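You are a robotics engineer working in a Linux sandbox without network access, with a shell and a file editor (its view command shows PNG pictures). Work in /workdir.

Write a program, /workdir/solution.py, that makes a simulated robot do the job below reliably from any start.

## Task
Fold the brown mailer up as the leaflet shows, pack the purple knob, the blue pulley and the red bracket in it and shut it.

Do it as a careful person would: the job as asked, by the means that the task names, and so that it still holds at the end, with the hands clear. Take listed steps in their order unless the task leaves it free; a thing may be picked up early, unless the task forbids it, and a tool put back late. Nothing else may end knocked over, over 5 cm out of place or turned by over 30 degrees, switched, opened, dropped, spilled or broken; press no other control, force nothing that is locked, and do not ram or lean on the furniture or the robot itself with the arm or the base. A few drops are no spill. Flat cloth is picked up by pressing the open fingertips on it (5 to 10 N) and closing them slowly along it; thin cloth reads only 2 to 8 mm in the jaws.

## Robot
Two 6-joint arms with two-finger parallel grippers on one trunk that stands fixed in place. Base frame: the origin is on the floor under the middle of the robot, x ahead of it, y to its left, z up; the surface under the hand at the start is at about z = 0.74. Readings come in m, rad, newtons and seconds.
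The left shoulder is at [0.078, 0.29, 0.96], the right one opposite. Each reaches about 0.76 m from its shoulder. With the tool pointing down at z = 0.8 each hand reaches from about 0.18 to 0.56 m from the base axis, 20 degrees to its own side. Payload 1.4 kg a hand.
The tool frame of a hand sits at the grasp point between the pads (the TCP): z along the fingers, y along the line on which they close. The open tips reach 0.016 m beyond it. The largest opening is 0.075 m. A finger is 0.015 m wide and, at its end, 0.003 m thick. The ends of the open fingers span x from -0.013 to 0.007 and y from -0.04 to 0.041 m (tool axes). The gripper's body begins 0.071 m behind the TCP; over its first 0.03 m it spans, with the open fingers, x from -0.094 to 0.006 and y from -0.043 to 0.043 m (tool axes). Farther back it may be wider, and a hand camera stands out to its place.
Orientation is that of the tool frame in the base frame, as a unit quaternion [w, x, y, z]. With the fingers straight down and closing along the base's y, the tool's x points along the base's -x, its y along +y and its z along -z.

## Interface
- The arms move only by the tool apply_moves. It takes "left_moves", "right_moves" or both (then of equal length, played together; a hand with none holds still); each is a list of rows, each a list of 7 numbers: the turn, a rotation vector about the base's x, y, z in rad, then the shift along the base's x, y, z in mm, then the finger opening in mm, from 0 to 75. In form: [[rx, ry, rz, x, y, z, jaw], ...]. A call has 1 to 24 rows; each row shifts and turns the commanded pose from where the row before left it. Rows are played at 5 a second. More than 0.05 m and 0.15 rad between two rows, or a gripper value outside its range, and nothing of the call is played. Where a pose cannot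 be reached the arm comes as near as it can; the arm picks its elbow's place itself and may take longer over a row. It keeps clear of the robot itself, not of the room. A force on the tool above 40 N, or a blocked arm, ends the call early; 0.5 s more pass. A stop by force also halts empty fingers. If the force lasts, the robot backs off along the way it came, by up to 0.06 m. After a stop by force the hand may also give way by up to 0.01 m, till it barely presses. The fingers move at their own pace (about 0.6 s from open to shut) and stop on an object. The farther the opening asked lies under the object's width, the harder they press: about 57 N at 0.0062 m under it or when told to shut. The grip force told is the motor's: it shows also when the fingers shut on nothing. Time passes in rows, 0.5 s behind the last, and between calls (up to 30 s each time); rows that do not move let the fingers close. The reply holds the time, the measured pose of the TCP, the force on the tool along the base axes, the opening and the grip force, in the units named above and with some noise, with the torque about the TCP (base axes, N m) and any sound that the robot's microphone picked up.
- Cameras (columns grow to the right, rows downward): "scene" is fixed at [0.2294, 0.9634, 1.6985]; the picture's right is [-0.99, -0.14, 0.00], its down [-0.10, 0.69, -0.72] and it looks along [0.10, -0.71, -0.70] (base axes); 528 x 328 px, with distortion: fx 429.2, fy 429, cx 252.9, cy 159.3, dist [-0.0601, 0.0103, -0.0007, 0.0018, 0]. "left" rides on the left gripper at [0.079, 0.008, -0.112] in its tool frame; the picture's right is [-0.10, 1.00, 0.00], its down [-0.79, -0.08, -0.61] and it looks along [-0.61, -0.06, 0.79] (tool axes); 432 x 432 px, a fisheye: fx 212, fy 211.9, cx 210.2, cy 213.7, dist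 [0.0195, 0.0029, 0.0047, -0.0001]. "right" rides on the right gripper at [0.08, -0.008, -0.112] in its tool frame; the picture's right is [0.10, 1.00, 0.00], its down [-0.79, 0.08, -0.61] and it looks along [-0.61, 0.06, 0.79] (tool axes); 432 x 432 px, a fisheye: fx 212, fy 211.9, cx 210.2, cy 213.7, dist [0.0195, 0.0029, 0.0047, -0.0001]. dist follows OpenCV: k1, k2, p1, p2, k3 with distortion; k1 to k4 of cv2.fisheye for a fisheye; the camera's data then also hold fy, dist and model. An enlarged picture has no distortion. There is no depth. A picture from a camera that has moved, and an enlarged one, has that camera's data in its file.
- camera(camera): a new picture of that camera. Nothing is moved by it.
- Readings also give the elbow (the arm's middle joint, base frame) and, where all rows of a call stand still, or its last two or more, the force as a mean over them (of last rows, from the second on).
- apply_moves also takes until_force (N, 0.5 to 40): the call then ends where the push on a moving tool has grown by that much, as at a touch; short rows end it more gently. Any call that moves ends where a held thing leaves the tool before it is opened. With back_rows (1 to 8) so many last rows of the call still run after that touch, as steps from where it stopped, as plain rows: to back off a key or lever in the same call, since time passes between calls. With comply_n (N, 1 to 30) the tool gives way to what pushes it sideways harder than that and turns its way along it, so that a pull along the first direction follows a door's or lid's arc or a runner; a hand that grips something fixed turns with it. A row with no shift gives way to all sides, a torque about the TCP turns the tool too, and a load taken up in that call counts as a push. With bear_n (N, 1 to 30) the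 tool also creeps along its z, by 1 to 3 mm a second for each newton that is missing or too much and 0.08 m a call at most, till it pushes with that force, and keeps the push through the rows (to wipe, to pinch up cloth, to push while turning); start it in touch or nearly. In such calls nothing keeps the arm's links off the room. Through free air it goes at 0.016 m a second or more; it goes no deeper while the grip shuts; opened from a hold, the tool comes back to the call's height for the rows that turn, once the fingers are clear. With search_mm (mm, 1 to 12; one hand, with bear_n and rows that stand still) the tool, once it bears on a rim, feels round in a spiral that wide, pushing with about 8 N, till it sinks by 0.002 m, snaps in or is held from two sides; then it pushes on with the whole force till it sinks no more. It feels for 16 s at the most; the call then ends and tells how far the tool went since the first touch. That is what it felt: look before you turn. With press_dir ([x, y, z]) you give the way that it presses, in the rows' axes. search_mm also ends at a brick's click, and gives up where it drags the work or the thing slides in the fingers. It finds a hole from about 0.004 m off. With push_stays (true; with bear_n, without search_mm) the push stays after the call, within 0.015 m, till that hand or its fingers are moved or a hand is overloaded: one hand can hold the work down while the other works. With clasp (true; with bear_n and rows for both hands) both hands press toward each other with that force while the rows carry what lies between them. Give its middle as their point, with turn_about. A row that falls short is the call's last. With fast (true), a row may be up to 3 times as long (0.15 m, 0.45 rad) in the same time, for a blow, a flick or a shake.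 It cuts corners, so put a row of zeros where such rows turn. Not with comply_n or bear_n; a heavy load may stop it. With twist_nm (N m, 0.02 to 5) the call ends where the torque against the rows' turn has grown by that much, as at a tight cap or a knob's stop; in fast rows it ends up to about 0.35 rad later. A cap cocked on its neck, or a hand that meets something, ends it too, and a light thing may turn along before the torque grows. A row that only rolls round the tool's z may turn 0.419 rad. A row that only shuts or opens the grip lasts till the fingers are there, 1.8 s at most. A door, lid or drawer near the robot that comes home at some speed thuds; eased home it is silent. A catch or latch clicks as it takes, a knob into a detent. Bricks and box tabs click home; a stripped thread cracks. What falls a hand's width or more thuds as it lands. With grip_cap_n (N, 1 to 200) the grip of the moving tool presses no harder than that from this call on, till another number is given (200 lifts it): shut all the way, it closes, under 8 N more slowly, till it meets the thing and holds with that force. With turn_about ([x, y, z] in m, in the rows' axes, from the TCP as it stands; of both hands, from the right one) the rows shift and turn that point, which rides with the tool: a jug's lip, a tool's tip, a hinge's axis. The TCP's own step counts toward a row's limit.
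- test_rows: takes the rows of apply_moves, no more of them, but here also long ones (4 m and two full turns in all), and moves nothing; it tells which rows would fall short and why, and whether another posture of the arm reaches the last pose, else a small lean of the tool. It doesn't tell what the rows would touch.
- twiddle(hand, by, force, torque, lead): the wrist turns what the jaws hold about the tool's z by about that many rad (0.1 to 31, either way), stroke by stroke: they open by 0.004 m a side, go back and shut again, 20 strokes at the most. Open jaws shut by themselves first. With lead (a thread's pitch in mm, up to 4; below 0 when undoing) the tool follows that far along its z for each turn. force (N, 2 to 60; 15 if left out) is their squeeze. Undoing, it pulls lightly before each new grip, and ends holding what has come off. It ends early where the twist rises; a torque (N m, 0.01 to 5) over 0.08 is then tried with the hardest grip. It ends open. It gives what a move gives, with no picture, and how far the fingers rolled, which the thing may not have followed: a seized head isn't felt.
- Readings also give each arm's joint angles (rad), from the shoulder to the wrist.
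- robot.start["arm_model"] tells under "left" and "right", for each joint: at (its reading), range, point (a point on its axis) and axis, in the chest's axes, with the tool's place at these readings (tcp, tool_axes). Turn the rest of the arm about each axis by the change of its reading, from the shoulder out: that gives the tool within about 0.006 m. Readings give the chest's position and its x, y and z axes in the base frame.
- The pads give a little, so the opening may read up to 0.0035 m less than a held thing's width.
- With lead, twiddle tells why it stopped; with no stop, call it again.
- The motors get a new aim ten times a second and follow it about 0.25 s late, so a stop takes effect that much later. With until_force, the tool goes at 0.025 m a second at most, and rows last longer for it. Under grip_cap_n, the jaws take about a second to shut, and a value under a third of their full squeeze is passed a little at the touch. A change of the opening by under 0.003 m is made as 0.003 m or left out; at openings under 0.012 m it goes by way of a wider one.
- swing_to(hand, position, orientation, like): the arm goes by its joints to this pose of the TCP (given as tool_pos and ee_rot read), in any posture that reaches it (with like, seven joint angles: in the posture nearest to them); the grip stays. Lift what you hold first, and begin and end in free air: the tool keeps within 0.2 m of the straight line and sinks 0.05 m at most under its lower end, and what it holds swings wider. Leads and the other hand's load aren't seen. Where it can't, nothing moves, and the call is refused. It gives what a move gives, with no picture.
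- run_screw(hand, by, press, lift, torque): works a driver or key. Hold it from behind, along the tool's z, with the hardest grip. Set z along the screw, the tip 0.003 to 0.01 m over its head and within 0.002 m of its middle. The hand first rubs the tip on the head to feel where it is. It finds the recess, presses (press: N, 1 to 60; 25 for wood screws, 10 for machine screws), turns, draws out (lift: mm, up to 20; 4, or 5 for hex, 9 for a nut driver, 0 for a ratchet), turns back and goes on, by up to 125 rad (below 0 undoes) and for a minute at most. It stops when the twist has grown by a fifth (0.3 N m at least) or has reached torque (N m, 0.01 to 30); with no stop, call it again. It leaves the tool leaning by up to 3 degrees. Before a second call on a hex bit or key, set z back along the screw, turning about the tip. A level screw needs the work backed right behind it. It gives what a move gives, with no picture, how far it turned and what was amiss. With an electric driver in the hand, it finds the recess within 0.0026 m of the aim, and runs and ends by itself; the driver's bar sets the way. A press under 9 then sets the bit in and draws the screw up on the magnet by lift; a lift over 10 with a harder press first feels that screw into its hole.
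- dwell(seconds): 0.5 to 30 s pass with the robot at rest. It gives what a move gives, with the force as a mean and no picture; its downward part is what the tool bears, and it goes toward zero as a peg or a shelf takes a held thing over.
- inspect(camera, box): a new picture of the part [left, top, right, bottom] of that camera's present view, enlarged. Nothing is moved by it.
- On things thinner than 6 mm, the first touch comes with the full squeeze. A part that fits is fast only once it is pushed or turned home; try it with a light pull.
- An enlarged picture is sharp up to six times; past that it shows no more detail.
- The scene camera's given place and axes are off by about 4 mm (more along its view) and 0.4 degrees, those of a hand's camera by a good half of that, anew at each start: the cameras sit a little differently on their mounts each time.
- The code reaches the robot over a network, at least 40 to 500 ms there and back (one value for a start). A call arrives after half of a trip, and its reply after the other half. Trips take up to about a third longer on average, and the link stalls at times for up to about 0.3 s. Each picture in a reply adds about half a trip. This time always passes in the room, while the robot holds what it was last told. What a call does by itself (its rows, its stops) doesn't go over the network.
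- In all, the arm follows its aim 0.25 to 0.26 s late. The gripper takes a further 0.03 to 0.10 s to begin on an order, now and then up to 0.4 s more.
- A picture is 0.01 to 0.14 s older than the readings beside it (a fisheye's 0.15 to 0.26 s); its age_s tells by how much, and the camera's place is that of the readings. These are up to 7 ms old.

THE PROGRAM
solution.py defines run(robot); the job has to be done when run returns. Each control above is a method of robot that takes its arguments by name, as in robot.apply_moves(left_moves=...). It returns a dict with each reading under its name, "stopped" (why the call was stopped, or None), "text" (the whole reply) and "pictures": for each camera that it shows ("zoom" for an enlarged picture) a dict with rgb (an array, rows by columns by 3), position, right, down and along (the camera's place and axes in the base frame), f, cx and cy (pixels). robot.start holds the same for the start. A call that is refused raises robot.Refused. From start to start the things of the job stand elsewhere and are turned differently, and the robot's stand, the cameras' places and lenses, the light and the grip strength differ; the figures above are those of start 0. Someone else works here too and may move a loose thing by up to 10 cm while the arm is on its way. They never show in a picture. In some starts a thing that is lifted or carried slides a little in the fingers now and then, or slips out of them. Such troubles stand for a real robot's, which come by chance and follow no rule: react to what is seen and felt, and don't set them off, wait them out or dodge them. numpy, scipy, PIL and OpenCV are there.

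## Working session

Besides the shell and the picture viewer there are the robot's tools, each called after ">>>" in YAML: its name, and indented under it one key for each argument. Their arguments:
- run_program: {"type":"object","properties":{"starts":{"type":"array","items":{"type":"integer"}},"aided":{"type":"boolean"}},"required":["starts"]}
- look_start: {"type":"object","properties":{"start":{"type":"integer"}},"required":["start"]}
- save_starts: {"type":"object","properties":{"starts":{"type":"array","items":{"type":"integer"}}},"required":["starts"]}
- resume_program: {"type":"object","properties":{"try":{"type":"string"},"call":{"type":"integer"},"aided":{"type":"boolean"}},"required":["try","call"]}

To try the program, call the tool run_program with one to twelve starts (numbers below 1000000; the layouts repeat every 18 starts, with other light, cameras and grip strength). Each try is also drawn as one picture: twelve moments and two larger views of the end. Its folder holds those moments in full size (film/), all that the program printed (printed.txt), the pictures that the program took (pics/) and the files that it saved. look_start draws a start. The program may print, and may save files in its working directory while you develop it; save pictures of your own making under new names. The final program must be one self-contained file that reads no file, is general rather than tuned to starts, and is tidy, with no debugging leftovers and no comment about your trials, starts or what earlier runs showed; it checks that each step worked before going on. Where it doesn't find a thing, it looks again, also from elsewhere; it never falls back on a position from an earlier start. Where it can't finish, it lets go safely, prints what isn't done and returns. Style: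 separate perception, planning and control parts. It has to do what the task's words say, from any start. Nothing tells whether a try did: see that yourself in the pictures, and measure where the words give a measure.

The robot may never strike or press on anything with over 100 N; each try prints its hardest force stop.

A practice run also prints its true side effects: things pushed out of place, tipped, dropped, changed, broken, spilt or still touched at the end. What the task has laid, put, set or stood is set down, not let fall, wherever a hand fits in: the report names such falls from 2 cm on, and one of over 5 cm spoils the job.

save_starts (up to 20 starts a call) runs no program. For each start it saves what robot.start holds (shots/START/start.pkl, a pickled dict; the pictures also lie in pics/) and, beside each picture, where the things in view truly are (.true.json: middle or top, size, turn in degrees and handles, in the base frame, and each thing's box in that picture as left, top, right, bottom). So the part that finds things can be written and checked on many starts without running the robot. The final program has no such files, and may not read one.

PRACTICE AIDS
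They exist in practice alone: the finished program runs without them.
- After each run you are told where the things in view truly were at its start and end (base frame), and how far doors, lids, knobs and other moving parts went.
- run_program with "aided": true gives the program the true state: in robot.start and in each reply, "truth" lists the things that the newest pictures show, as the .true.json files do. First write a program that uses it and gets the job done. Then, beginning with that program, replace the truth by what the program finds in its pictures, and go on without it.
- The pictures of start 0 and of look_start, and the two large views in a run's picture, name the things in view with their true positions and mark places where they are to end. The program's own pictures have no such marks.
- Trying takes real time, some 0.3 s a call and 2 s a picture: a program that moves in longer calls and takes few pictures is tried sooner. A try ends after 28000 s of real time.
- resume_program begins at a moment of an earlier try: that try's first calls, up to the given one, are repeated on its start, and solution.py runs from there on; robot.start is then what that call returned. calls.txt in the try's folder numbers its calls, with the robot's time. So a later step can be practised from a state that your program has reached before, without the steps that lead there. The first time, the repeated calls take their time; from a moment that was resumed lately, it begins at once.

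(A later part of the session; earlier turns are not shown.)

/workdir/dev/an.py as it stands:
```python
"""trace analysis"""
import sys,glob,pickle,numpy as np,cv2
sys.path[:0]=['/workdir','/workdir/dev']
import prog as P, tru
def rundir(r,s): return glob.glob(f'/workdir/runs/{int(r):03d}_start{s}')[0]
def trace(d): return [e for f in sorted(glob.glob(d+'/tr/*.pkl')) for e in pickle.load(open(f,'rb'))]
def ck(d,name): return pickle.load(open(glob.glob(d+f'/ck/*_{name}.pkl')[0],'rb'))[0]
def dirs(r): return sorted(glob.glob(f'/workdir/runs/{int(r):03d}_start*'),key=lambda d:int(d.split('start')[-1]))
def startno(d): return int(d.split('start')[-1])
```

>>> run_program:
  starts: [13,0,12,17,9,10]
  aided: true

```text
start 13: the program ran to its end; ended at 80 s after 62 calls; force stops 0; side effects: none; picture: runs/064_start13/film.png
truly, at the start (base frame, m): brown mailer middle [0.369, -0.002, 0.741], turned -97.0 degrees; purple knob middle [0.638, 0.151, 0.75], turned -125.0 degrees; brown mailer inside top [0.373, -0.003, 0.743], turned -97.0 degrees; blue pulley middle [0.572, -0.274, 0.75], turned 41.0 degrees; red bracket middle [0.464, -0.272, 0.75], turned 70.0 degrees; brown mailer left front ear middle [0.296, 0.13, 0.741], turned to -0.0 degrees (shut 90.0, open 0.0); brown mailer front wall middle [0.28, 0.009, 0.741], turned to 0.0 degrees (shut 90.0, open 0.0); bearing plate middle [0.37, -0.47, 0.744], turned -90.0 degrees; brown mailer left outer wall middle [0.385, 0.124, 0.741], turned to 0.0 degrees (shut 90.0, open 0.0); brown mailer left wall top middle [0.389, 0.157, 0.741], turned to 0.0 degrees (shut 90.0, open 0.0); brown mailer left inner wall middle [0.393, 0.188, 0.741], turned to 0.0 degrees (shut 90.0, open 0.0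); spacer tube middle [0.456, -0.502, 0.763], turned -90.0 degrees; spacer tube middle [0.456, -0.45, 0.763], turned -90.0 degrees; brown mailer left back ear middle [0.473, 0.108, 0.741], turned to 0.0 degrees (shut 90.0, open 0.0); brown mailer right front ear middle [0.266, -0.113, 0.741], turned to -0.0 degrees (shut 90.0, open 0.0); brown mailer back wall middle [0.459, -0.013, 0.741], turned to -0.0 degrees (shut 90.0, open 0.0)
truly, at the end (base frame, m): brown mailer middle [0.369, -0.002, 0.741], turned -97.0 degrees; purple knob middle [0.638, 0.151, 0.75], turned -125.0 degrees; brown mailer inside top [0.373, -0.003, 0.743], turned -97.0 degrees; blue pulley middle [0.629, -0.315, 0.75], turned 80.0 degrees; red bracket middle [0.464, -0.272, 0.75], turned 70.0 degrees; brown mailer left front ear middle [0.296, 0.13, 0.741], turned to -0.0 degrees (shut 90.0, open 0.0); brown mailer left outer wall middle [0.385, 0.124, 0.741], turned to 0.0 degrees (shut 90.0, open 0.0); brown mailer right front ear middle [0.266, -0.113, 0.741], turned to -0.0 degrees (shut 90.0, open 0.0); brown mailer left wall top middle [0.389, 0.157, 0.741], turned to 0.0 degrees (shut 90.0, open 0.0); brown mailer right outer wall middle [0.353, -0.129, 0.741], turned to 0.0 degrees (shut 90.0, open 0.0); brown mailer right wall top middle [0.35, -0.161, 0.741], turned to 0.0 degrees (shut 90.0, open 0.0); brown mailer left inner wall middle [0.393, 0.188, 0.741], turned to 0.0 degrees (shut 90.0, open 0.0); brown mailer right inner wall middle [0.346, -0.192, 0.741], turned to 0.0 degrees (shut 90.0, open 0.0); brown mailer left back ear middle [0.473, 0.108, 0.741], turned to 0.0 degrees (shut 90.0, open 0.0); brown mailer right back ear middle [0.443, -0.134, 0.741], turned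 to 0.0 degrees (shut 90.0, open 0.0); brown mailer front wall middle [0.28, 0.009, 0.741], turned to 0.0 degrees (shut 90.0, open 0.0)
truly, parts that move: brown mailer left front ear turns from 90 (shut) to 0 (open) degrees: -0 at the start, -0 to -0 on the way, -0 at the end; brown mailer front wall turns from 90 (shut) to 0 (open) degrees: 0 at the start, 0 to 0 on the way, 0 at the end; brown mailer left outer wall turns from 90 (shut) to 0 (open) degrees: 0 at the start, 0 to 0 on the way, 0 at the end; brown mailer left wall top turns from 90 (shut) to 0 (open) degrees: 0 at the start, 0 to 0 on the way, 0 at the end; brown mailer left inner wall turns from 90 (shut) to 0 (open) degrees: 0 at the start, 0 to 0 on the way, 0 at the end; brown mailer left back ear turns from 90 (shut) to 0 (open) degrees: 0 at the start, 0 to 0 on the way, 0 at the end; brown mailer right front ear turns from 90 (shut) to 0 (open) degrees: -0 at the start, -0 to -0 on the way, -0 at the end; brown mailer back wall turns from 90 (shut) to 0 (open) degrees: -0 at the start, -0 to -0 on the way, -0 at the end
While making room: the right arm cannot reach its aim
While recovering: stopped in row 14 (right hand): the arm was blocked; the commanded pose is now the measured one
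While making room: an arm would meet the robot or the other arm
Not done: making room; folding the back wall; folding the front wall; folding the first side; folding the second side; packing the parts; bending the lid's flaps; shutting the lid
t 79.3 calls 62 cpu 5

start 0: the program ran to its end; ended at 292 s after 213 calls; force stops 0; side effects: none; picture: runs/064_start0/film.png
truly, at the start (base frame, m): brown mailer middle [0.273, 0.05, 0.741], turned -111.0 degrees; purple knob middle [0.479, 0.291, 0.75], turned 9.0 degrees; brown mailer inside top [0.277, 0.049, 0.743], turned -111.0 degrees; blue pulley middle [0.318, -0.201, 0.75], turned -165.0 degrees; red bracket middle [0.453, -0.226, 0.75], turned -50.0 degrees; brown mailer right back ear middle [0.311, -0.096, 0.741], turned to 0.0 degrees (shut 90.0, open 0.0); brown mailer right lid wing middle [0.402, -0.117, 0.741], turned to 0.0 degrees (shut 90.0, open 0.0); brown mailer right outer wall middle [0.227, -0.068, 0.741], turned to 0.0 degrees (shut 90.0, open 0.0); brown mailer right wall top middle [0.215, -0.098, 0.741], turned to 0.0 degrees (shut 90.0, open 0.0); brown mailer right inner wall middle [0.203, -0.128, 0.741], turned to 0.0 degrees (shut 90.0, open 0.0); brown mailer back wall middle [0.358, 0.017, 0.741], turned to -0.0 degrees (shut 90.0, open 0.0); brown mailer lid middle [0.44, -0.015, 0.741], turned to -0.0 degrees (shut 90.0, open 0.0); crank middle [0.356, -0.31, 0.766], turned 90.0 degrees; brown mailer left outer wall middle [0.32, 0.169, 0.741], turned to 0.0 degrees (shut 90.0, open 0.0); spool pinion middle [0.426, -0.296, 0.774], turned -90.0 degrees; brown mailer right front ear middle [0.145, -0.031, 0.741], turned to -0.0 degrees (shut 90.0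, open 0.0)
truly, at the end (base frame, m): brown mailer middle [0.417, -0.003, 0.741], turned -87.0 degrees; purple knob middle [0.574, 0.274, 0.75], turned -11.0 degrees; brown mailer inside top [0.421, -0.003, 0.743], turned -87.0 degrees; blue pulley middle [0.513, -0.289, 0.75], turned 176.0 degrees; red bracket middle [0.307, -0.263, 0.75], turned -35.0 degrees; brown mailer left inner wall middle [0.41, 0.113, 0.812], turned to 64.3 degrees (shut 90.0, open 0.0); brown mailer left lid wing middle [0.485, 0.101, 0.861], turned to 53.3 degrees (shut 90.0, open 0.0); brown mailer right lid wing middle [0.514, -0.106, 0.857], turned to 0.1 degrees (shut 90.0, open 0.0); brown mailer left wall top middle [0.409, 0.133, 0.789], turned to 22.4 degrees (shut 90.0, open 0.0); brown mailer left front ear middle [0.355, 0.087, 0.78], turned to 92.8 degrees (shut 90.0, open 0.0); brown mailer right front ear middle [0.346, -0.13, 0.764], turned to -0.3 degrees (shut 90.0, open 0.0); brown mailer tuck flap middle [0.528, 0.003, 0.939], turned to 0.0 degrees (shut 90.0, open 0.0); brown mailer left outer wall middle [0.41, 0.113, 0.764], turned to 50.2 degrees (shut 90.0, open 0.0); brown mailer lid middle [0.507, 0.002, 0.856], turned to 0.2 degrees (shut 90.0, open 0.0); brown mailer left back ear middle [0.453, 0.095, 0.775], turned to 86.7 degrees (shut 90.0, open 0.0); brown mailer front wall middle [0.339, -0.008, 0.764], turned to 52.9 degrees (shut 90.0, open 0.0)
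truly, parts that move: brown mailer right back ear turns from 90 (shut) to 0 (open) degrees: 0 at the start, -27.8 to 0.1 on the way, -9.2 at the end; brown mailer right lid wing turns from 90 (shut) to 0 (open) degrees: 0 at the start, 0 to 0.1 on the way, 0.1 at the end; brown mailer right outer wall turns from 90 (shut) to 0 (open) degrees: 0 at the start, 0 to 2.4 on the way, 0.5 at the end; brown mailer right wall top turns from 90 (shut) to 0 (open) degrees: 0 at the start, 0 to 3.8 on the way, 1.2 at the end; brown mailer right inner wall turns from 90 (shut) to 0 (open) degrees: 0 at the start, 0 to 0 on the way, 0 at the end; brown mailer back wall turns from 90 (shut) to 0 (open) degrees: -0 at the start, -0 to 148 on the way, 75.2 at the end; brown mailer lid turns from 90 (shut) to 0 (open) degrees: -0 at the start, -4.9 to 4.3 on the way, 0.2 at the end; brown mailer left outer wall turns from 90 (shut) to 0 (open) degrees: 0 at the start, -0.1 to 90.6 on the way, 50.2 at the end
While folding the first side: the left inner wall did not go down: the jaws closed to 34.7 mm
While folding the first side: the mailer is not to be made out
Not done: folding the first side; folding the second side; packing the parts; bending the lid's flaps; shutting the lid
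t 291.6 calls 213 cpu 12

start 12: the program ran to its end; ended at 286 s after 202 calls; force stops 0; side effects: none; picture: runs/064_start12/film.png
truly, at the start (base frame, m): brown mailer middle [0.355, -0.009, 0.741], turned -53.0 degrees; purple knob middle [0.619, 0.214, 0.75], turned -129.0 degrees; brown mailer inside top [0.358, -0.007, 0.743], turned -53.0 degrees; blue pulley middle [0.28, -0.224, 0.75], turned 66.0 degrees; red bracket middle [0.534, -0.237, 0.75], turned -96.0 degrees; brown mailer left outer wall middle [0.279, 0.093, 0.741], turned to 0.0 degrees (shut 90.0, open 0.0); brown mailer left wall top middle [0.26, 0.119, 0.741], turned to 0.0 degrees (shut 90.0, open 0.0); brown mailer left inner wall middle [0.241, 0.145, 0.741], turned to 0.0 degrees (shut 90.0, open 0.0); brown mailer left front ear middle [0.21, 0.036, 0.741], turned to -0.0 degrees (shut 90.0, open 0.0); brown mailer left back ear middle [0.354, 0.142, 0.741], turned to 0.0 degrees (shut 90.0, open 0.0); brown mailer front wall middle [0.283, -0.063, 0.741], turned to 0.0 degrees (shut 90.0, open 0.0); brown mailer right front ear middle [0.356, -0.16, 0.741], turned to -0.0 degrees (shut 90.0, open 0.0); brown mailer back wall middle [0.428, 0.045, 0.741], turned to -0.0 degrees (shut 90.0, open 0.0); brown mailer left lid wing middle [0.435, 0.186, 0.741], turned to 0.0 degrees (shut 90.0, open 0.0); brown mailer right outer wall middle [0.431, -0.111, 0.741], turned to 0.0 degrees (shut 90.0, open 0.0); crank middle [0.356, -0.36, 0.766], turned 90.0 degrees
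truly, at the end (base frame, m): brown mailer middle [0.43, -0.055, 0.741], turned -87.0 degrees; purple knob middle [0.619, 0.214, 0.75], turned -129.0 degrees; brown mailer inside top [0.434, -0.055, 0.743], turned -87.0 degrees; blue pulley middle [0.521, -0.335, 0.75], turned -117.0 degrees; red bracket middle [0.584, -0.228, 0.75], turned -134.0 degrees; brown mailer left inner wall middle [0.423, 0.056, 0.81], turned to 68.4 degrees (shut 90.0, open 0.0); brown mailer left lid wing middle [0.494, 0.048, 0.862], turned to 56.6 degrees (shut 90.0, open 0.0); brown mailer right lid wing middle [0.523, -0.158, 0.858], turned to 0.1 degrees (shut 90.0, open 0.0); brown mailer left wall top middle [0.422, 0.079, 0.791], turned to 25.8 degrees (shut 90.0, open 0.0); brown mailer left front ear middle [0.368, 0.035, 0.78], turned to 93.4 degrees (shut 90.0, open 0.0); brown mailer right front ear middle [0.358, -0.181, 0.763], turned to -0.3 degrees (shut 90.0, open 0.0); brown mailer tuck flap middle [0.535, -0.049, 0.94], turned to 0.1 degrees (shut 90.0, open 0.0); brown mailer left outer wall middle [0.423, 0.061, 0.765], turned to 52.3 degrees (shut 90.0, open 0.0); brown mailer left back ear middle [0.465, 0.043, 0.775], turned to 88.8 degrees (shut 90.0, open 0.0); brown mailer lid middle [0.517, -0.05, 0.857], turned to -0.0 degrees (shut 90.0, open 0.0); brown mailer right outer wall middle [0.437, -0.182, 0.742], turned to 0.1 degrees (shut 90.0, open 0.0)
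truly, parts that move: brown mailer left outer wall turns from 90 (shut) to 0 (open) degrees: 0 at the start, -0.1 to 90.6 on the way, 52.3 at the end; brown mailer left wall top turns from 90 (shut) to 0 (open) degrees: 0 at the start, 0 to 48.5 on the way, 25.8 at the end; brown mailer left inner wall turns from 90 (shut) to 0 (open) degrees: 0 at the start, 0 to 113.6 on the way, 68.4 at the end; brown mailer left front ear turns from 90 (shut) to 0 (open) degrees: -0 at the start, -0 to 167.6 on the way, 93.4 at the end; brown mailer left back ear turns from 90 (shut) to 0 (open) degrees: 0 at the start, -34.4 to 155.1 on the way, 88.8 at the end; brown mailer front wall turns from 90 (shut) to 0 (open) degrees: 0 at the start, 0 to 91.1 on the way, 52.7 at the end; brown mailer right front ear turns from 90 (shut) to 0 (open) degrees: -0 at the start, -0.3 to 0.2 on the way, -0.3 at the end; brown mailer back wall turns from 90 (shut) to 0 (open) degrees: -0 at the start, -0 to 149.7 on the way, 77.4 at the end
While folding the first side: the left inner wall did not go down: the jaws closed to 26.7 mm
While folding the first side: the right hand missed the front wall: it closed to 4.1 mm
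Not done: folding the first side; folding the second side; packing the parts; bending the lid's flaps; shutting the lid
t 285.6 calls 202 cpu 12

start 17: the program ran to its end; ended at 606 s after 374 calls; force stops 0; side effects: none; picture: runs/064_start17/film.png
truly, at the start (base frame, m): brown mailer middle [0.374, -0.089, 0.741], turned -88.0 degrees; purple knob middle [0.559, 0.2, 0.75], turned -150.0 degrees; brown mailer inside top [0.378, -0.089, 0.743], turned -88.0 degrees; blue pulley middle [0.263, -0.311, 0.75], turned 73.0 degrees; red bracket middle [0.521, -0.28, 0.75], turned 109.0 degrees; brown mailer left front ear middle [0.281, 0.03, 0.741], turned to -0.0 degrees (shut 90.0, open 0.0); brown mailer left wall top middle [0.369, 0.07, 0.741], turned to 0.0 degrees (shut 90.0, open 0.0); brown mailer left outer wall middle [0.37, 0.038, 0.741], turned to 0.0 degrees (shut 90.0, open 0.0); brown mailer left inner wall middle [0.368, 0.102, 0.741], turned to 0.0 degrees (shut 90.0, open 0.0); brown mailer right front ear middle [0.288, -0.214, 0.741], turned to -0.0 degrees (shut 90.0, open 0.0); brown mailer right outer wall middle [0.377, -0.217, 0.741], turned to 0.0 degrees (shut 90.0, open 0.0); brown mailer right wall top middle [0.378, -0.249, 0.741], turned to 0.0 degrees (shut 90.0, open 0.0); brown mailer front wall middle [0.283, -0.092, 0.741], turned to 0.0 degrees (shut 90.0, open 0.0); brown mailer right inner wall middle [0.379, -0.281, 0.741], turned to 0.0 degrees (shut 90.0, open 0.0); brown mailer left back ear middle [0.459, 0.035, 0.741], turned to 0.0 degrees (shut 90.0, open 0.0); brown mailer right back ear middle [0.466, -0.209, 0.741], turned to 0.0 degrees (shut 90.0, open 0.0)
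truly, at the end (base frame, m): brown mailer middle [0.356, -0.034, 0.742], turned -91.0 degrees; purple knob middle [0.363, -0.035, 0.753], turned -168.0 degrees; brown mailer inside top [0.36, -0.034, 0.743], turned -91.0 degrees; blue pulley middle [0.336, -0.071, 0.753], turned 168.0 degrees; red bracket middle [0.339, 0.016, 0.753], turned 45.0 degrees; brown mailer left lid wing middle [0.369, 0.074, 0.836], turned to -3.2 degrees (shut 90.0, open 0.0); brown mailer right lid wing middle [0.352, -0.119, 0.817], turned to 93.9 degrees (shut 90.0, open 0.0); brown mailer tuck flap middle [0.298, -0.033, 0.853], turned to 71.4 degrees (shut 90.0, open 0.0); brown mailer left wall top middle [0.358, 0.061, 0.799], turned to 94.9 degrees (shut 90.0, open 0.0); brown mailer right wall top middle [0.354, -0.129, 0.8], turned to 80.4 degrees (shut 90.0, open 0.0); brown mailer lid middle [0.367, -0.034, 0.834], turned to 53.5 degrees (shut 90.0, open 0.0); brown mailer left outer wall middle [0.358, 0.065, 0.771], turned to 89.6 degrees (shut 90.0, open 0.0); brown mailer right outer wall middle [0.354, -0.132, 0.771], turned to 89.6 degrees (shut 90.0, open 0.0); brown mailer front wall middle [0.295, -0.033, 0.77], turned to 91.1 degrees (shut 90.0, open 0.0); crank middle [0.406, -0.41, 0.766], turned 90.0 degrees; red hex driver middle [0.535, 0.334, 0.818], turned -90.0 degrees
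truly, parts that move: brown mailer left front ear turns from 90 (shut) to 0 (open) degrees: -0 at the start, -0 to 164.7 on the way, 89.6 at the end; brown mailer left wall top turns from 90 (shut) to 0 (open) degrees: 0 at the start, 0 to 98.1 on the way, 94.9 at the end; brown mailer left outer wall turns from 90 (shut) to 0 (open) degrees: 0 at the start, 0 to 90.4 on the way, 89.6 at the end; brown mailer left inner wall turns from 90 (shut) to 0 (open) degrees: 0 at the start, 0 to 111.6 on the way, 84.5 at the end; brown mailer right front ear turns from 90 (shut) to 0 (open) degrees: -0 at the start, -0.3 to 165.9 on the way, 89.6 at the end; brown mailer right outer wall turns from 90 (shut) to 0 (open) degrees: 0 at the start, 0 to 90.5 on the way, 89.6 at the end; brown mailer right wall top turns from 90 (shut) to 0 (open) degrees: 0 at the start, 0 to 98.7 on the way, 80.4 at the end; brown mailer front wall turns from 90 (shut) to 0 (open) degrees: 0 at the start, 0 to 91.3 on the way, 91.1 at the end
t 604.9 calls 374 cpu 17

start 9: the program ran to its end; ended at 112 s after 80 calls; force stops 0; side effects: none; picture: runs/064_start9/film.png
truly, at the start (base frame, m): brown mailer middle [0.329, 0.055, 0.741], turned -113.0 degrees; purple knob middle [0.509, 0.237, 0.75], turned 167.0 degrees; brown mailer inside top [0.333, 0.053, 0.743], turned -113.0 degrees; blue pulley middle [0.555, -0.232, 0.75], turned -51.0 degrees; red bracket middle [0.389, -0.203, 0.75], turned 54.0 degrees; brown mailer front wall middle [0.246, 0.091, 0.741], turned to 0.0 degrees (shut 90.0, open 0.0); bearing plate middle [0.32, -0.42, 0.744], turned -90.0 degrees; spacer tube middle [0.406, -0.452, 0.763], turned -90.0 degrees; brown mailer left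 front ear middle [0.296, 0.203, 0.741], turned to -0.0 degrees (shut 90.0, open 0.0); spacer tube middle [0.406, -0.4, 0.763], turned -90.0 degrees; brown mailer left outer wall middle [0.38, 0.172, 0.741], turned to 0.0 degrees (shut 90.0, open 0.0); brown mailer right front ear middle [0.199, -0.022, 0.741], turned to -0.0 degrees (shut 90.0, open 0.0); brown mailer left wall top middle [0.392, 0.202, 0.741], turned to 0.0 degrees (shut 90.0, open 0.0); brown mailer right outer wall middle [0.279, -0.062, 0.741], turned to 0.0 degrees (shut 90.0, open 0.0); brown mailer back wall middle [0.412, 0.019, 0.741], turned to -0.0 degrees (shut 90.0, open 0.0); double gear middle [0.476, -0.448, 0.774], turned -90.0 degrees
truly, at the end (base frame, m): brown mailer middle [0.334, 0.047, 0.742], turned -114.0 degrees; purple knob middle [0.579, 0.269, 0.75], turned 167.0 degrees; brown mailer inside top [0.337, 0.046, 0.743], turned -114.0 degrees; blue pulley middle [0.555, -0.232, 0.75], turned -51.0 degrees; red bracket middle [0.324, -0.267, 0.75], turned -16.0 degrees; brown mailer right front ear middle [0.203, -0.028, 0.742], turned to 0.0 degrees (shut 90.0, open 0.0); brown mailer right outer wall middle [0.282, -0.069, 0.742], turned to 0.0 degrees (shut 90.0, open 0.0); brown mailer right wall top middle [0.269, -0.099, 0.742], turned to -0.0 degrees (shut 90.0, open 0.0); brown mailer left front ear middle [0.301, 0.195, 0.742], turned to 0.0 degrees (shut 90.0, open 0.0); brown mailer left outer wall middle [0.385, 0.164, 0.742], turned to 0.0 degrees (shut 90.0, open 0.0); brown mailer left wall top middle [0.398, 0.194, 0.742], turned to 0.0 degrees (shut 90.0, open 0.0); brown mailer right inner wall middle [0.256, -0.128, 0.742], turned to -0.0 degrees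 (shut 90.0, open 0.0); brown mailer left inner wall middle [0.411, 0.223, 0.742], turned to 0.0 degrees (shut 90.0, open 0.0); brown mailer front wall middle [0.251, 0.084, 0.742], turned to 0.0 degrees (shut 90.0, open 0.0); brown mailer right back ear middle [0.366, -0.1, 0.742], turned to 0.0 degrees (shut 90.0, open 0.0); brown mailer left back ear middle [0.465, 0.123, 0.742], turned to 0.0 degrees (shut 90.0, open 0.0)
truly, parts that move: brown mailer front wall turns from 90 (shut) to 0 (open) degrees: 0 at the start, 0 to 0 on the way, 0 at the end; brown mailer left front ear turns from 90 (shut) to 0 (open) degrees: -0 at the start, -0 to -0 on the way, 0 at the end; brown mailer left outer wall turns from 90 (shut) to 0 (open) degrees: 0 at the start, 0 to 0 on the way, 0 at the end; brown mailer right front ear turns from 90 (shut) to 0 (open) degrees: -0 at the start, -0 to -0 on the way, 0 at the end; brown mailer left wall top turns from 90 (shut) to 0 (open) degrees: 0 at the start, 0 to 0 on the way, 0 at the end; brown mailer right outer wall turns from 90 (shut) to 0 (open) degrees: 0 at the start, 0 to 0 on the way, 0 at the end; brown mailer back wall turns from 90 (shut) to 0 (open) degrees: -0 at the start, -0 to -0 on the way, -0 at the end; brown mailer left inner wall turns from 90 (shut) to 0 (open) degrees: 0 at the start, 0 to 0 on the way, 0 at the end
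While folding the back wall: an arm would meet the robot or the other arm
While folding the back wall: an arm would meet the robot or the other arm
Not done: folding the back wall; folding the front wall; folding the first side; folding the second side; packing the parts; bending the lid's flaps; shutting the lid
t 111.1 calls 80 cpu 5

start 10: the program ran to its end; ended at 173 s after 138 calls; force stops 1, the hardest at 40 N; side effects: none; picture: runs/064_start10/film.png
truly, at the start (base frame, m): brown mailer middle [0.277, 0.174, 0.741], turned -85.0 degrees; purple knob middle [0.406, 0.378, 0.75], turned -165.0 degrees; brown mailer inside top [0.281, 0.174, 0.743], turned -85.0 degrees; blue pulley middle [0.563, -0.015, 0.75], turned 131.0 degrees; red bracket middle [0.371, -0.174, 0.75], turned 1.0 degrees; brown mailer right inner wall middle [0.292, -0.017, 0.741], turned to 0.0 degrees (shut 90.0, open 0.0); brown mailer right wall top middle [0.29, 0.015, 0.741], turned to 0.0 degrees (shut 90.0, open 0.0); brown mailer right outer wall middle [0.287, 0.047, 0.741], turned to 0.0 degrees (shut 90.0, open 0.0); brown mailer right front ear middle [0.198, 0.045, 0.741], turned to -0.0 degrees (shut 90.0, open 0.0); brown mailer right back ear middle [0.376, 0.059, 0.741], turned to 0.0 degrees (shut 90.0, open 0.0); brown mailer left outer wall middle [0.266, 0.301, 0.741], turned to 0.0 degrees (shut 90.0, open 0.0); brown mailer left wall top middle [0.264, 0.333, 0.741], turned to 0.0 degrees (shut 90.0, open 0.0); brown mailer left inner wall middle [0.261, 0.365, 0.741], turned to 0.0 degrees (shut 90.0, open 0.0); brown mailer left back ear middle [0.356, 0.303, 0.741], turned to 0.0 degrees (shut 90.0, open 0.0); brown mailer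 left front ear middle [0.178, 0.289, 0.741], turned to -0.0 degrees (shut 90.0, open 0.0); crank middle [0.356, -0.26, 0.766], turned 90.0 degrees
truly, at the end (base frame, m): brown mailer middle [0.276, 0.173, 0.742], turned -85.0 degrees; purple knob middle [0.543, 0.333, 0.75], turned 136.0 degrees; brown mailer inside top [0.28, 0.174, 0.743], turned -85.0 degrees; blue pulley middle [0.568, -0.205, 0.75], turned 110.0 degrees; red bracket middle [0.536, -0.293, 0.75], turned -41.0 degrees; brown mailer left front ear middle [0.177, 0.287, 0.742], turned to 0.0 degrees (shut 90.0, open 0.0); brown mailer left outer wall middle [0.265, 0.3, 0.742], turned to 0.0 degrees (shut 90.0, open 0.0); brown mailer left wall top middle [0.262, 0.333, 0.742], turned to -0.0 degrees (shut 90.0, open 0.0); brown mailer right front ear middle [0.198, 0.044, 0.742], turned to 0.0 degrees (shut 90.0, open 0.0); brown mailer right outer wall middle [0.287, 0.046, 0.742], turned to 0.0 degrees (shut 90.0, open 0.0); brown mailer right wall top middle [0.29, 0.014, 0.742], turned to -0.0 degrees (shut 90.0, open 0.0); brown mailer left inner wall middle [0.26, 0.364, 0.742], turned to -0.0 degrees (shut 90.0, open 0.0); brown mailer right inner wall middle [0.293, -0.017, 0.742], turned to -0.0 degrees (shut 90.0, open 0.0); brown mailer left back ear middle [0.355, 0.303, 0.742], turned to 0.0 degrees (shut 90.0, open 0.0); brown mailer front wall middle [0.186, 0.166, 0.742], turned to 0.1 degrees (shut 90.0, open 0.0); brown mailer right back ear middle [0.376, 0.059, 0.742], turned to 0.0 degrees (shut 90.0, open 0.0)
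truly, parts that move: brown mailer right inner wall turns from 90 (shut) to 0 (open) degrees: 0 at the start, 0 to 0 on the way, -0 at the end; brown mailer right wall top turns from 90 (shut) to 0 (open) degrees: 0 at the start, 0 to 0 on the way, -0 at the end; brown mailer right outer wall turns from 90 (shut) to 0 (open) degrees: 0 at the start, 0 to 0 on the way, 0 at the end; brown mailer right front ear turns from 90 (shut) to 0 (open) degrees: -0 at the start, -0 to -0 on the way, 0 at the end; brown mailer right back ear turns from 90 (shut) to 0 (open) degrees: 0 at the start, 0 to 0 on the way, 0 at the end; brown mailer left outer wall turns from 90 (shut) to 0 (open) degrees: 0 at the start, 0 to 0 on the way, 0 at the end; brown mailer left wall top turns from 90 (shut) to 0 (open) degrees: 0 at the start, 0 to 0 on the way, -0 at the end; brown mailer left inner wall turns from 90 (shut) to 0 (open) degrees: 0 at the start, 0 to 0 on the way, -0 at the end
While making room: the right hand missed the red bracket: it closed to 0.0 mm
While folding the back wall: an arm would meet the robot or the other arm
While folding the back wall: stopped in row 24 (left hand): the force on the tool passed its limit at 40 N (the readings are from after the stop); the commanded pose is now the measured one
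Not done: folding the back wall; folding the front wall; folding the first side; folding the second side; packing the parts; bending the lid's flaps; shutting the lid
t 172.9 calls 138 cpu 8
```

```bash
cd /workdir; python3 dev/pt.py 64 17 150 400 | cut -c1-215
```

```text
150 233s fold_first:1733 T(400,-91,1) d[-1,10,0,0,0,1] F91 B89/86 w7/3 o16 fe93/90 be88 beR-11/-17 |L e-1,1,-1 r0 w0.0 |R e4,1,0 r1 w2.7
151 233s LOOK fold_first:1733 T(400,-91,1) d[-4,8,0,0,0,0] fit 172 0.97
153 239s fold_first:1734 T(400,-91,1) d[-4,8,0,0,0,0] o22/16 |L e-2,2,-2 r1 w0.0 |R e4,1,0 r1 w2.7
155 243s roll:1678 T(401,-91,0) d[-4,8,0,0,0,0] B81/89 o78/90 t5/0 i4/0 |L e-3,12,-6 r3 w0.0 |R e4,1,0 r1 w2.7
157 246s roll:1679 T(401,-91,0) d[-4,8,0,0,0,0] o89 t76/90 i18/0 be92 |L e-2,1,-2 r1 w64.2 |R e4,1,0 r1 w2.7
159 249s roll:1682 T(401,-91,0) d[-4,8,0,0,0,0] B86/89 t97/90 i51/60 fe90 |L e0,0,5 r0 w30.4 |R e4,1,0 r1 w2.7
161 251s roll:1689 T(401,-91,0) d[-4,8,0,0,0,0] i57 be90 |L e0,-1,-1 r1 w35.0 |R e4,1,0 r1 w2.7
163 253s roll:1690 T(401,-92,0) d[-4,7,0,0,0,0] t68/75 i112/105 |L e2,-1,-1 r1 w8.4 |R e3,0,0 r1 w2.7
165 256s roll:1693 T(401,-92,0) d[-4,7,0,0,0,0] t76 i104 |L e-1,-1,-1 r1 w9.5 |R e3,0,0 r1 w2.7
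167 258s roll:1694 T(401,-92,0) d[-4,7,0,0,0,0] |L e2,0,1 r1 w30.4 |R e3,0,0 r1 w2.7
   # 169 apply_moves stop None heard click, click 
169 263s lock:1704 T(401,-92,0) d[-4,7,0,0,0,0] t80/75 i99/105 |L e-7,3,-5 r2 w0.0 |R e3,0,0 r1 w2.7
171 265s lock:1705 T(401,-92,0) d[-4,7,0,0,0,0] |L e0,1,-1 r1 w0.0 |R e3,0,0 r1 w2.7
   # 171 STEP folding the first side True
171 265s folding the first side T(401,-92,0) d[-4,7,0,0,0,0]
173 268s slide_by_wall:1772 T(401,-92,0) d[-4,7,0,0,0,0] |L e0,1,-1 r0 w0.0 |R e3,0,0 r1 w2.7
174 268s LOOK slide_by_wall:1772 T(401,-92,0) d[-6,7,0,0,0,0] t80/86 fit 213 0.96
176 274s take_side_wall:1763 T(401,-91,0) d[-6,7,0,0,0,0] |L e-3,-1,-1 r1 w8.7 |R e3,0,0 r1 w2.7
178 277s slide_by_wall:1775 T(401,-91,0) d[-6,7,0,0,0,0] |L e-3,-1,-1 r1 w8.7 |R e1,1,2 r0 w35.7
180 279s slide_by_wall:1778 T(401,-92,0) d[-6,7,1,0,0,0] |L e-3,-1,-1 r1 w8.7 |R e1,0,2 r1 w35.7
182 282s slide_by_wall:1780 T(391,6,-0) d[-4,6,0,0,0,0] |L e-3,-1,-3 r1 w8.7 |R e-2,-1,-4 r1 w35.7
183 282s LOOK slide_by_wall:1782 T(391,6,-0) d[-4,6,0,0,0,0] w5/10 fit 168 0.97
185 287s fold_ear:1636 T(390,6,-0) d[-4,6,0,0,0,0] |L e-3,-1,-3 r1 w8.7 |R e-3,-1,-1 r1 w0.0
187 291s fold_ear:1637 T(391,6,-0) d[-4,6,0,0,0,0] feR166/152 |L e-3,-1,-3 r1 w8.7 |R e-6,-2,-2 r1 w0.0
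190 296s fold_ear:1639 T(390,7,-0) d[-5,6,0,0,0,-1] feR94/90 |L e-3,-1,-3 r1 w8.7 |R e2,1,3 r1 w0.0
192 300s fold_ear:1636 T(390,6,-0) d[-5,6,0,0,0,-1] |L e-3,-1,-3 r1 w8.7 |R e1,0,5 r1 w0.0
194 305s fold_ear:1637 T(390,7,-1) d[-5,7,0,0,0,-1] beR168/160 |L e-3,0,-3 r1 w8.7 |R e4,1,2 r1 w0.0
197 315s fold_ear:1639 T(390,7,-1) d[-5,7,0,0,0,-1] beR100/90 |L e-3,0,-3 r1 w8.7 |R e-3,-1,-1 r0 w0.0
199 320s fold_second:1743 T(390,7,-1) d[-5,6,0,0,0,-1] |L e-4,0,-3 r1 w8.7 |R e1,1,1 r0 w0.0
200 320s LOOK fold_second:1743 T(390,7,-1) d[-3,7,0,0,0,-1] w5/11 beR100/78 fit 173 0.97
202 325s get_under_flap:1659 T(390,11,-0) d[-3,11,0,1,0,0] |L e-3,2,-1 r1 w8.7 |R e-4,3,-1 r1 w0.0
204 327s get_under_flap:1660 T(390,11,-0) d[-3,11,0,1,0,0] |L e-3,3,-1 r1 w8.7 |R e-7,1,-2 r1 w0.0
206 329s get_under_flap:1661 T(392,7,0) d[-1,8,2,-1,0,0] oR18/28 tR8/0 iR7/0 |L e-4,-1,-3 r1 w8.7 |R e-5,-1,-4 r1 w0.0
208 333s roll:1678 T(392,7,-0) d[-1,8,2,-1,0,0] B88 oR84/90 |L e-4,-1,-3 r1 w8.7 |R e-1,1,2 r0 w0.0
210 336s roll:1679 T(392,7,0) d[-1,8,0,0,0,0] oR90 tR84/90 iR12/0 |L e-4,-1,-3 r1 w8.7 |R e-2,2,-3 r1 w63.8
212 338s roll:1682 T(392,8,0) d[-1,8,0,0,0,0] tR99/90 iR51/60 beR94/78 |L e-4,-1,-3 r1 w8.7 |R e1,-1,4 r1 w29.6
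214 341s roll:1689 T(392,8,0) d[-1,8,0,0,0,0] iR57 |L e-4,-1,-3 r1 w8.7 |R e0,-1,1 r1 w33.8
216 343s roll:1690 T(391,10,0) d[-2,11,0,0,0,0] tR69/75 iR111/105 feR90 beR90 |L e-4,1,-3 r1 w8.7 |R e2,0,0 r0 w8.4
218 346s roll:1693 T(392,10,0) d[-2,10,0,0,0,0] tR75 iR105 |L e-4,1,-3 r1 w8.7 |R e-1,0,1 r0 w9.9
220 348s roll:1694 T(391,10,0) d[-2,10,0,0,0,0] iR102 |L e-4,1,-3 r1 w8.7 |R e3,0,1 r1 w30.0
   # 222 apply_moves stop None heard click, click 
222 354s lock:1704 T(391,10,0) d[-2,10,0,0,0,0] tR80/75 iR99/105 |L e-4,1,-3 r1 w8.7 |R e-6,-1,-2 r1 w0.0
224 355s lock:1705 T(391,10,0) d[-2,10,0,0,0,0] |L e-4,1,-3 r1 w8.7 |R e-1,0,1 r0 w0.0
   # 224 STEP folding the second side True
224 355s folding the second side T(391,10,0) d[-2,10,0,0,0,0]
226 358s slide_by_wall:1778 T(391,10,0) d[-2,10,0,0,0,0] |L e-4,1,-3 r1 w8.7 |R e-1,1,0 r0 w0.0
228 360s slide_by_wall:1780 T(370,-37,0) d[-2,13,0,0,0,0] |L e-5,3,-3 r1 w8.7 |R e0,0,1 r0 w0.0
229 360s LOOK slide_by_wall:1782 T(370,-37,0) d[-6,9,0,0,0,0] B90/83 L-0/9 w5/10 fe90/84 fit 156 0.96
231 364s pack:2036 T(370,-38,0) d[-6,8,0,0,0,0] |L e0,-1,1 r0 w30.0
233 368s pack:2037 T(370,-38,0) d[-6,9,0,0,0,0] |L e0,0,2 r0 w30.0 |R e0,1,-1 r0 w0.0
235 368s LOOK pack:2037 T(370,-38,0) d[-5,7,0,0,0,0] B90/83 L-0/8 w5/11 fe90/83 fit 444 0.94
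237 372s pack:1865 T(370,-38,0) d[-5,7,0,0,0,0] |L e1,0,-1 r0 w63.8 |R e-1,0,-1 r0 w63.8
239 375s pick:1809 T(370,-37,0) d[-5,8,0,0,0,0] |L e-1,0,0 r0 w63.8
242 379s grip:1825 T(370,-38,0) d[-5,7,0,0,0,0] |L e-2,-1,0 r0 w42.6
246 387s pack:1870 T(370,-38,0) d[-5,7,0,0,0,0] |L e-1,0,0 r1 w42.6
248 390s set_down:1833 T(370,-38,0) d[-5,7,0,0,0,0] |L e-3,2,3 r1 w42.2
250 393s set_down:1837 T(370,-38,0) d[-5,7,0,0,0,0] |L e-1,1,-1 r0 w51.3
253 396s pack:1875 T(370,-38,0) d[-5,7,0,0,0,0] |L e-2,-1,1 r0 w51.3
255 398s pack:1865 T(370,-38,0) d[-5,7,0,0,0,0] |L e-2,1,0 r0 w64.2 |R e1,0,1 r0 w63.8
257 403s pick:1809 T(370,-38,0) d[-5,7,0,0,0,0] |R e-2,0,-1 r1 w63.8
260 407s grip:1825 T(370,-38,0) d[-5,7,0,0,0,0] |R e-1,0,0 r0 w40.7
264 416s pack:1870 T(370,-38,0) d[-5,7,0,0,0,0] |R e0,0,-1 r0 w40.3
266 419s set_down:1833 T(370,-38,0) d[-5,7,0,0,0,0] |R e-4,-2,0 r1 w40.3
268 422s set_down:1837 T(370,-38,-0) d[-5,7,0,0,0,0] |R e0,1,2 r0 w49.4
271 425s pack:1875 T(370,-38,0) d[-5,7,0,0,0,0] |R e0,0,0 r0 w49.4
273 427s pack:1865 T(370,-38,0) d[-5,7,0,0,0,0] |L e-2,1,0 r0 w64.2 |R e-2,-1,0 r0 w64.2
275 430s pick:1809 T(370,-38,-0) d[-5,7,0,0,0,0] |R e-2,0,0 r0 w64.2
278 434s grip:1825 T(370,-38,-0) d[-5,7,0,0,0,0] |R e-2,-1,-1 r1 w36.5
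282 441s pack:1870 T(370,-38,0) d[-5,7,0,0,0,0] |R e-1,0,0 r0 w36.5
284 444s set_down:1833 T(370,-38,0) d[-5,7,0,0,0,0] |R e-3,-3,-1 r1 w36.5
286 448s set_down:1837 T(370,-37,0) d[-5,8,0,0,0,0] |R e2,1,1 r0 w45.6
289 451s pack:1875 T(370,-37,0) d[-5,8,0,0,0,0] |R e0,0,1 r0 w45.6
   # 289 STEP packing the parts True
289 451s packing the parts T(370,-37,0) d[-5,8,0,0,0,0]
291 454s bend_flaps:1943 T(370,-37,0) d[-5,8,0,0,0,0] |L e0,-1,-1 r1 w64.2 |R e1,-2,-1 r1 w45.6
293 454s LOOK bend_flaps:1943 T(370,-37,0) d[-4,8,0,0,0,0] B90/83 L-0/8 w5/11 fe90/83 fit 438 0.93
297 464s hold_lid:1896 T(370,-37,0) d[-4,8,0,0,0,0] |L e-2,-1,-1 r0 w49.4
299 466s hold_lid:1897 T(371,-35,-3) d[-3,10,1,0,0,-3] L3/8 w1/11 |L e-2,1,-5 r1 w2.3
300 466s LOOK bend_flaps:1945 T(371,-35,-3) d[-4,7,1,0,0,0] B90/85 L3/9 w1/11 o90/95 fe90/83 fit 173 0.98
304 475s bend_tuck:1917 T(371,-35,-3) d[-4,6,0,0,0,0] |L e-2,1,-5 r1 w2.3 |R e-1,1,-3 r1 w48.6
306 479s bend_tuck:1918 T(374,-35,-4) d[-2,7,0,0,0,-1] T128 |L e-4,-1,-4 r2 w2.3 |R e7,0,5 r2 w38.4
309 488s bend_tuck:1921 T(374,-35,-4) d[-2,6,0,0,0,-1] T76 |L e-1,1,-5 r1 w2.3 |R e-4,-2,-2 r1 w50.5
311 494s bend_flaps:1947 T(374,-35,-4) d[-2,7,0,0,0,-1] |L e-1,1,-5 r1 w2.3 |R e2,0,3 r1 w50.5
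312 494s LOOK bend_flaps:1947 T(374,-35,-4) d[-6,8,0,0,0,0] B91/86 L3/11 w2/11 o90/96 i98/103 fe90/83 fit 157 0.95
316 502s bend_wing:1934 T(374,-35,-4) d[-6,8,0,0,0,0] |L e-1,1,-5 r1 w2.3 |R e0,0,3 r0 w59.7
318 506s bend_wing:1935 T(374,-36,-3) d[-6,8,0,0,0,1] wR159 |L e-1,1,-5 r1 w2.3 |R e1,-3,0 r1 w18.2
321 515s bend_wing:1939 T(374,-35,-3) d[-6,8,0,0,0,1] wR94 |L e-1,2,-5 r1 w2.3 |R e1,0,2 r0 w59.7
325 522s bend_flaps:1949 T(374,-35,-3) d[-6,8,0,0,0,1] |L e-1,2,-5 r1 w2.3 |R e-1,0,2 r0 w59.7
326 522s LOOK bend_flaps:1949 T(374,-35,-3) d[-5,8,0,0,0,0] L2/9 w2/12 o90/96 i98/103 fe90/83 fit 181 0.96
328 527s take_front_wall:1755 T(374,-35,-3) d[-5,8,0,0,0,0] |L e-1,2,-5 r1 w2.3 |R e-2,-1,0 r0 w39.5
330 530s take_front_wall:1756 T(372,-35,-3) d[-7,8,0,0,0,-1] |L e-2,1,-5 r1 w2.3 |R e-1,-2,-1 r1 w2.3
332 532s bend_flaps:1951 T(372,-35,-3) d[-7,8,0,0,0,-1] |L e-1,0,-1 r0 w50.2 |R e-1,-2,-1 r1 w2.3
336 540s bend_flaps:1952 T(372,-35,-3) d[-7,8,0,0,0,-1] |L e-1,1,0 r1 w50.2 |R e-1,-2,-1 r1 w2.3
337 540s LOOK bend_flaps:1952 T(372,-35,-3) d[-6,7,0,0,0,0] B91/86 L2/9 w2/9 o90/95 i98/103 fe90/83 fit 211 0.94
341 548s bend_wing:1934 T(372,-35,-3) d[-6,7,0,0,0,0] |L e-2,-1,-1 r0 w59.3 |R e0,-2,-1 r1 w2.3
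343 552s bend_wing:1935 T(370,-43,-6) d[-7,-1,1,0,-1,-3] L10 w29/160 |L e12,7,0 r3 w18.2 |R e-3,-6,-1 r3 w2.3
346 561s bend_wing:1939 T(362,-35,-1) d[-15,6,0,0,0,2] L6/9 w24/94 |L e1,1,-1 r1 w60.4 |R e-7,-5,-1 r2 w2.3
350 568s bend_flaps:1954 T(362,-35,-1) d[-15,6,0,0,0,2] L3/9 |L e-2,0,0 r0 w60.4 |R e-7,-5,-1 r2 w2.3
351 568s LOOK bend_flaps:1954 T(362,-35,-1) d[-5,7,0,0,0,0] L3/11 w24/94 i98/103 fe90/83 be90/83 fit 212 0.92
353 571s bend_flaps:1955 T(363,-35,-2) d[-4,6,0,0,0,0] |R e1,2,3 r0 w36.5
   # 353 STEP bending the lid's flaps True
353 571s bending the lid's flaps T(363,-35,-2) d[-4,6,0,0,0,0]
355 574s shut:1959 T(363,-35,-2) d[-4,6,0,0,0,0] |L e-1,0,0 r0 w60.4 |R e0,0,2 r0 w36.5
357 574s LOOK shut:1959 T(363,-35,-2) d[-6,8,0,0,0,0] L3/11 w22/94 o90/95 i98/104 fe90/83 be90/82 fit 453 0.94
359 578s shut:1971 T(363,-35,-2) d[-6,8,0,0,0,0] |L e-1,0,-1 r1 w0.0 |R e-1,-1,0 r1 w33.4
361 580s shut:1973 T(363,-35,-2) d[-6,8,0,0,0,0] L13 T141 |R e-6,-2,-4 r1 w23.9
363 585s shut:1974 T(363,-35,-2) d[-6,8,0,0,0,0] L66/72 T144/140 w-8/94 t95/84 i85/104 |R e3,0,6 r1 w29.6
365 587s shut:1977 T(358,-34,-1) d[-11,9,0,0,0,1] T88/100 |R e9,0,2 r2 w62.3
367 589s shut:1978 T(358,-34,-1) d[-11,9,0,0,0,1] L86/91 T58/92 w-24/94 |R e6,-2,-3 r2 w62.3
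370 602s shut:1980 T(356,-34,-1) d[-13,9,0,0,0,1] L54/91 T71/92 w-3/94 |R e1,0,3 r0 w62.3
372 605s shut:1981 T(356,-34,-1) d[-13,9,0,0,0,1] |L e-1,0,-1 r1 w0.0 |R e0,-1,2 r0 w62.3
374 605s LOOK shut:1981 T(356,-34,-1) d[-5,7,0,0,0,0] F91/84 w-3/94 t95/84 i84/104 fe90/82 be90/82 fit 355 0.91
   # 374 STEP shutting the lid True
374 605s shutting the lid T(356,-34,-1) d[-5,7,0,0,0,0]
```

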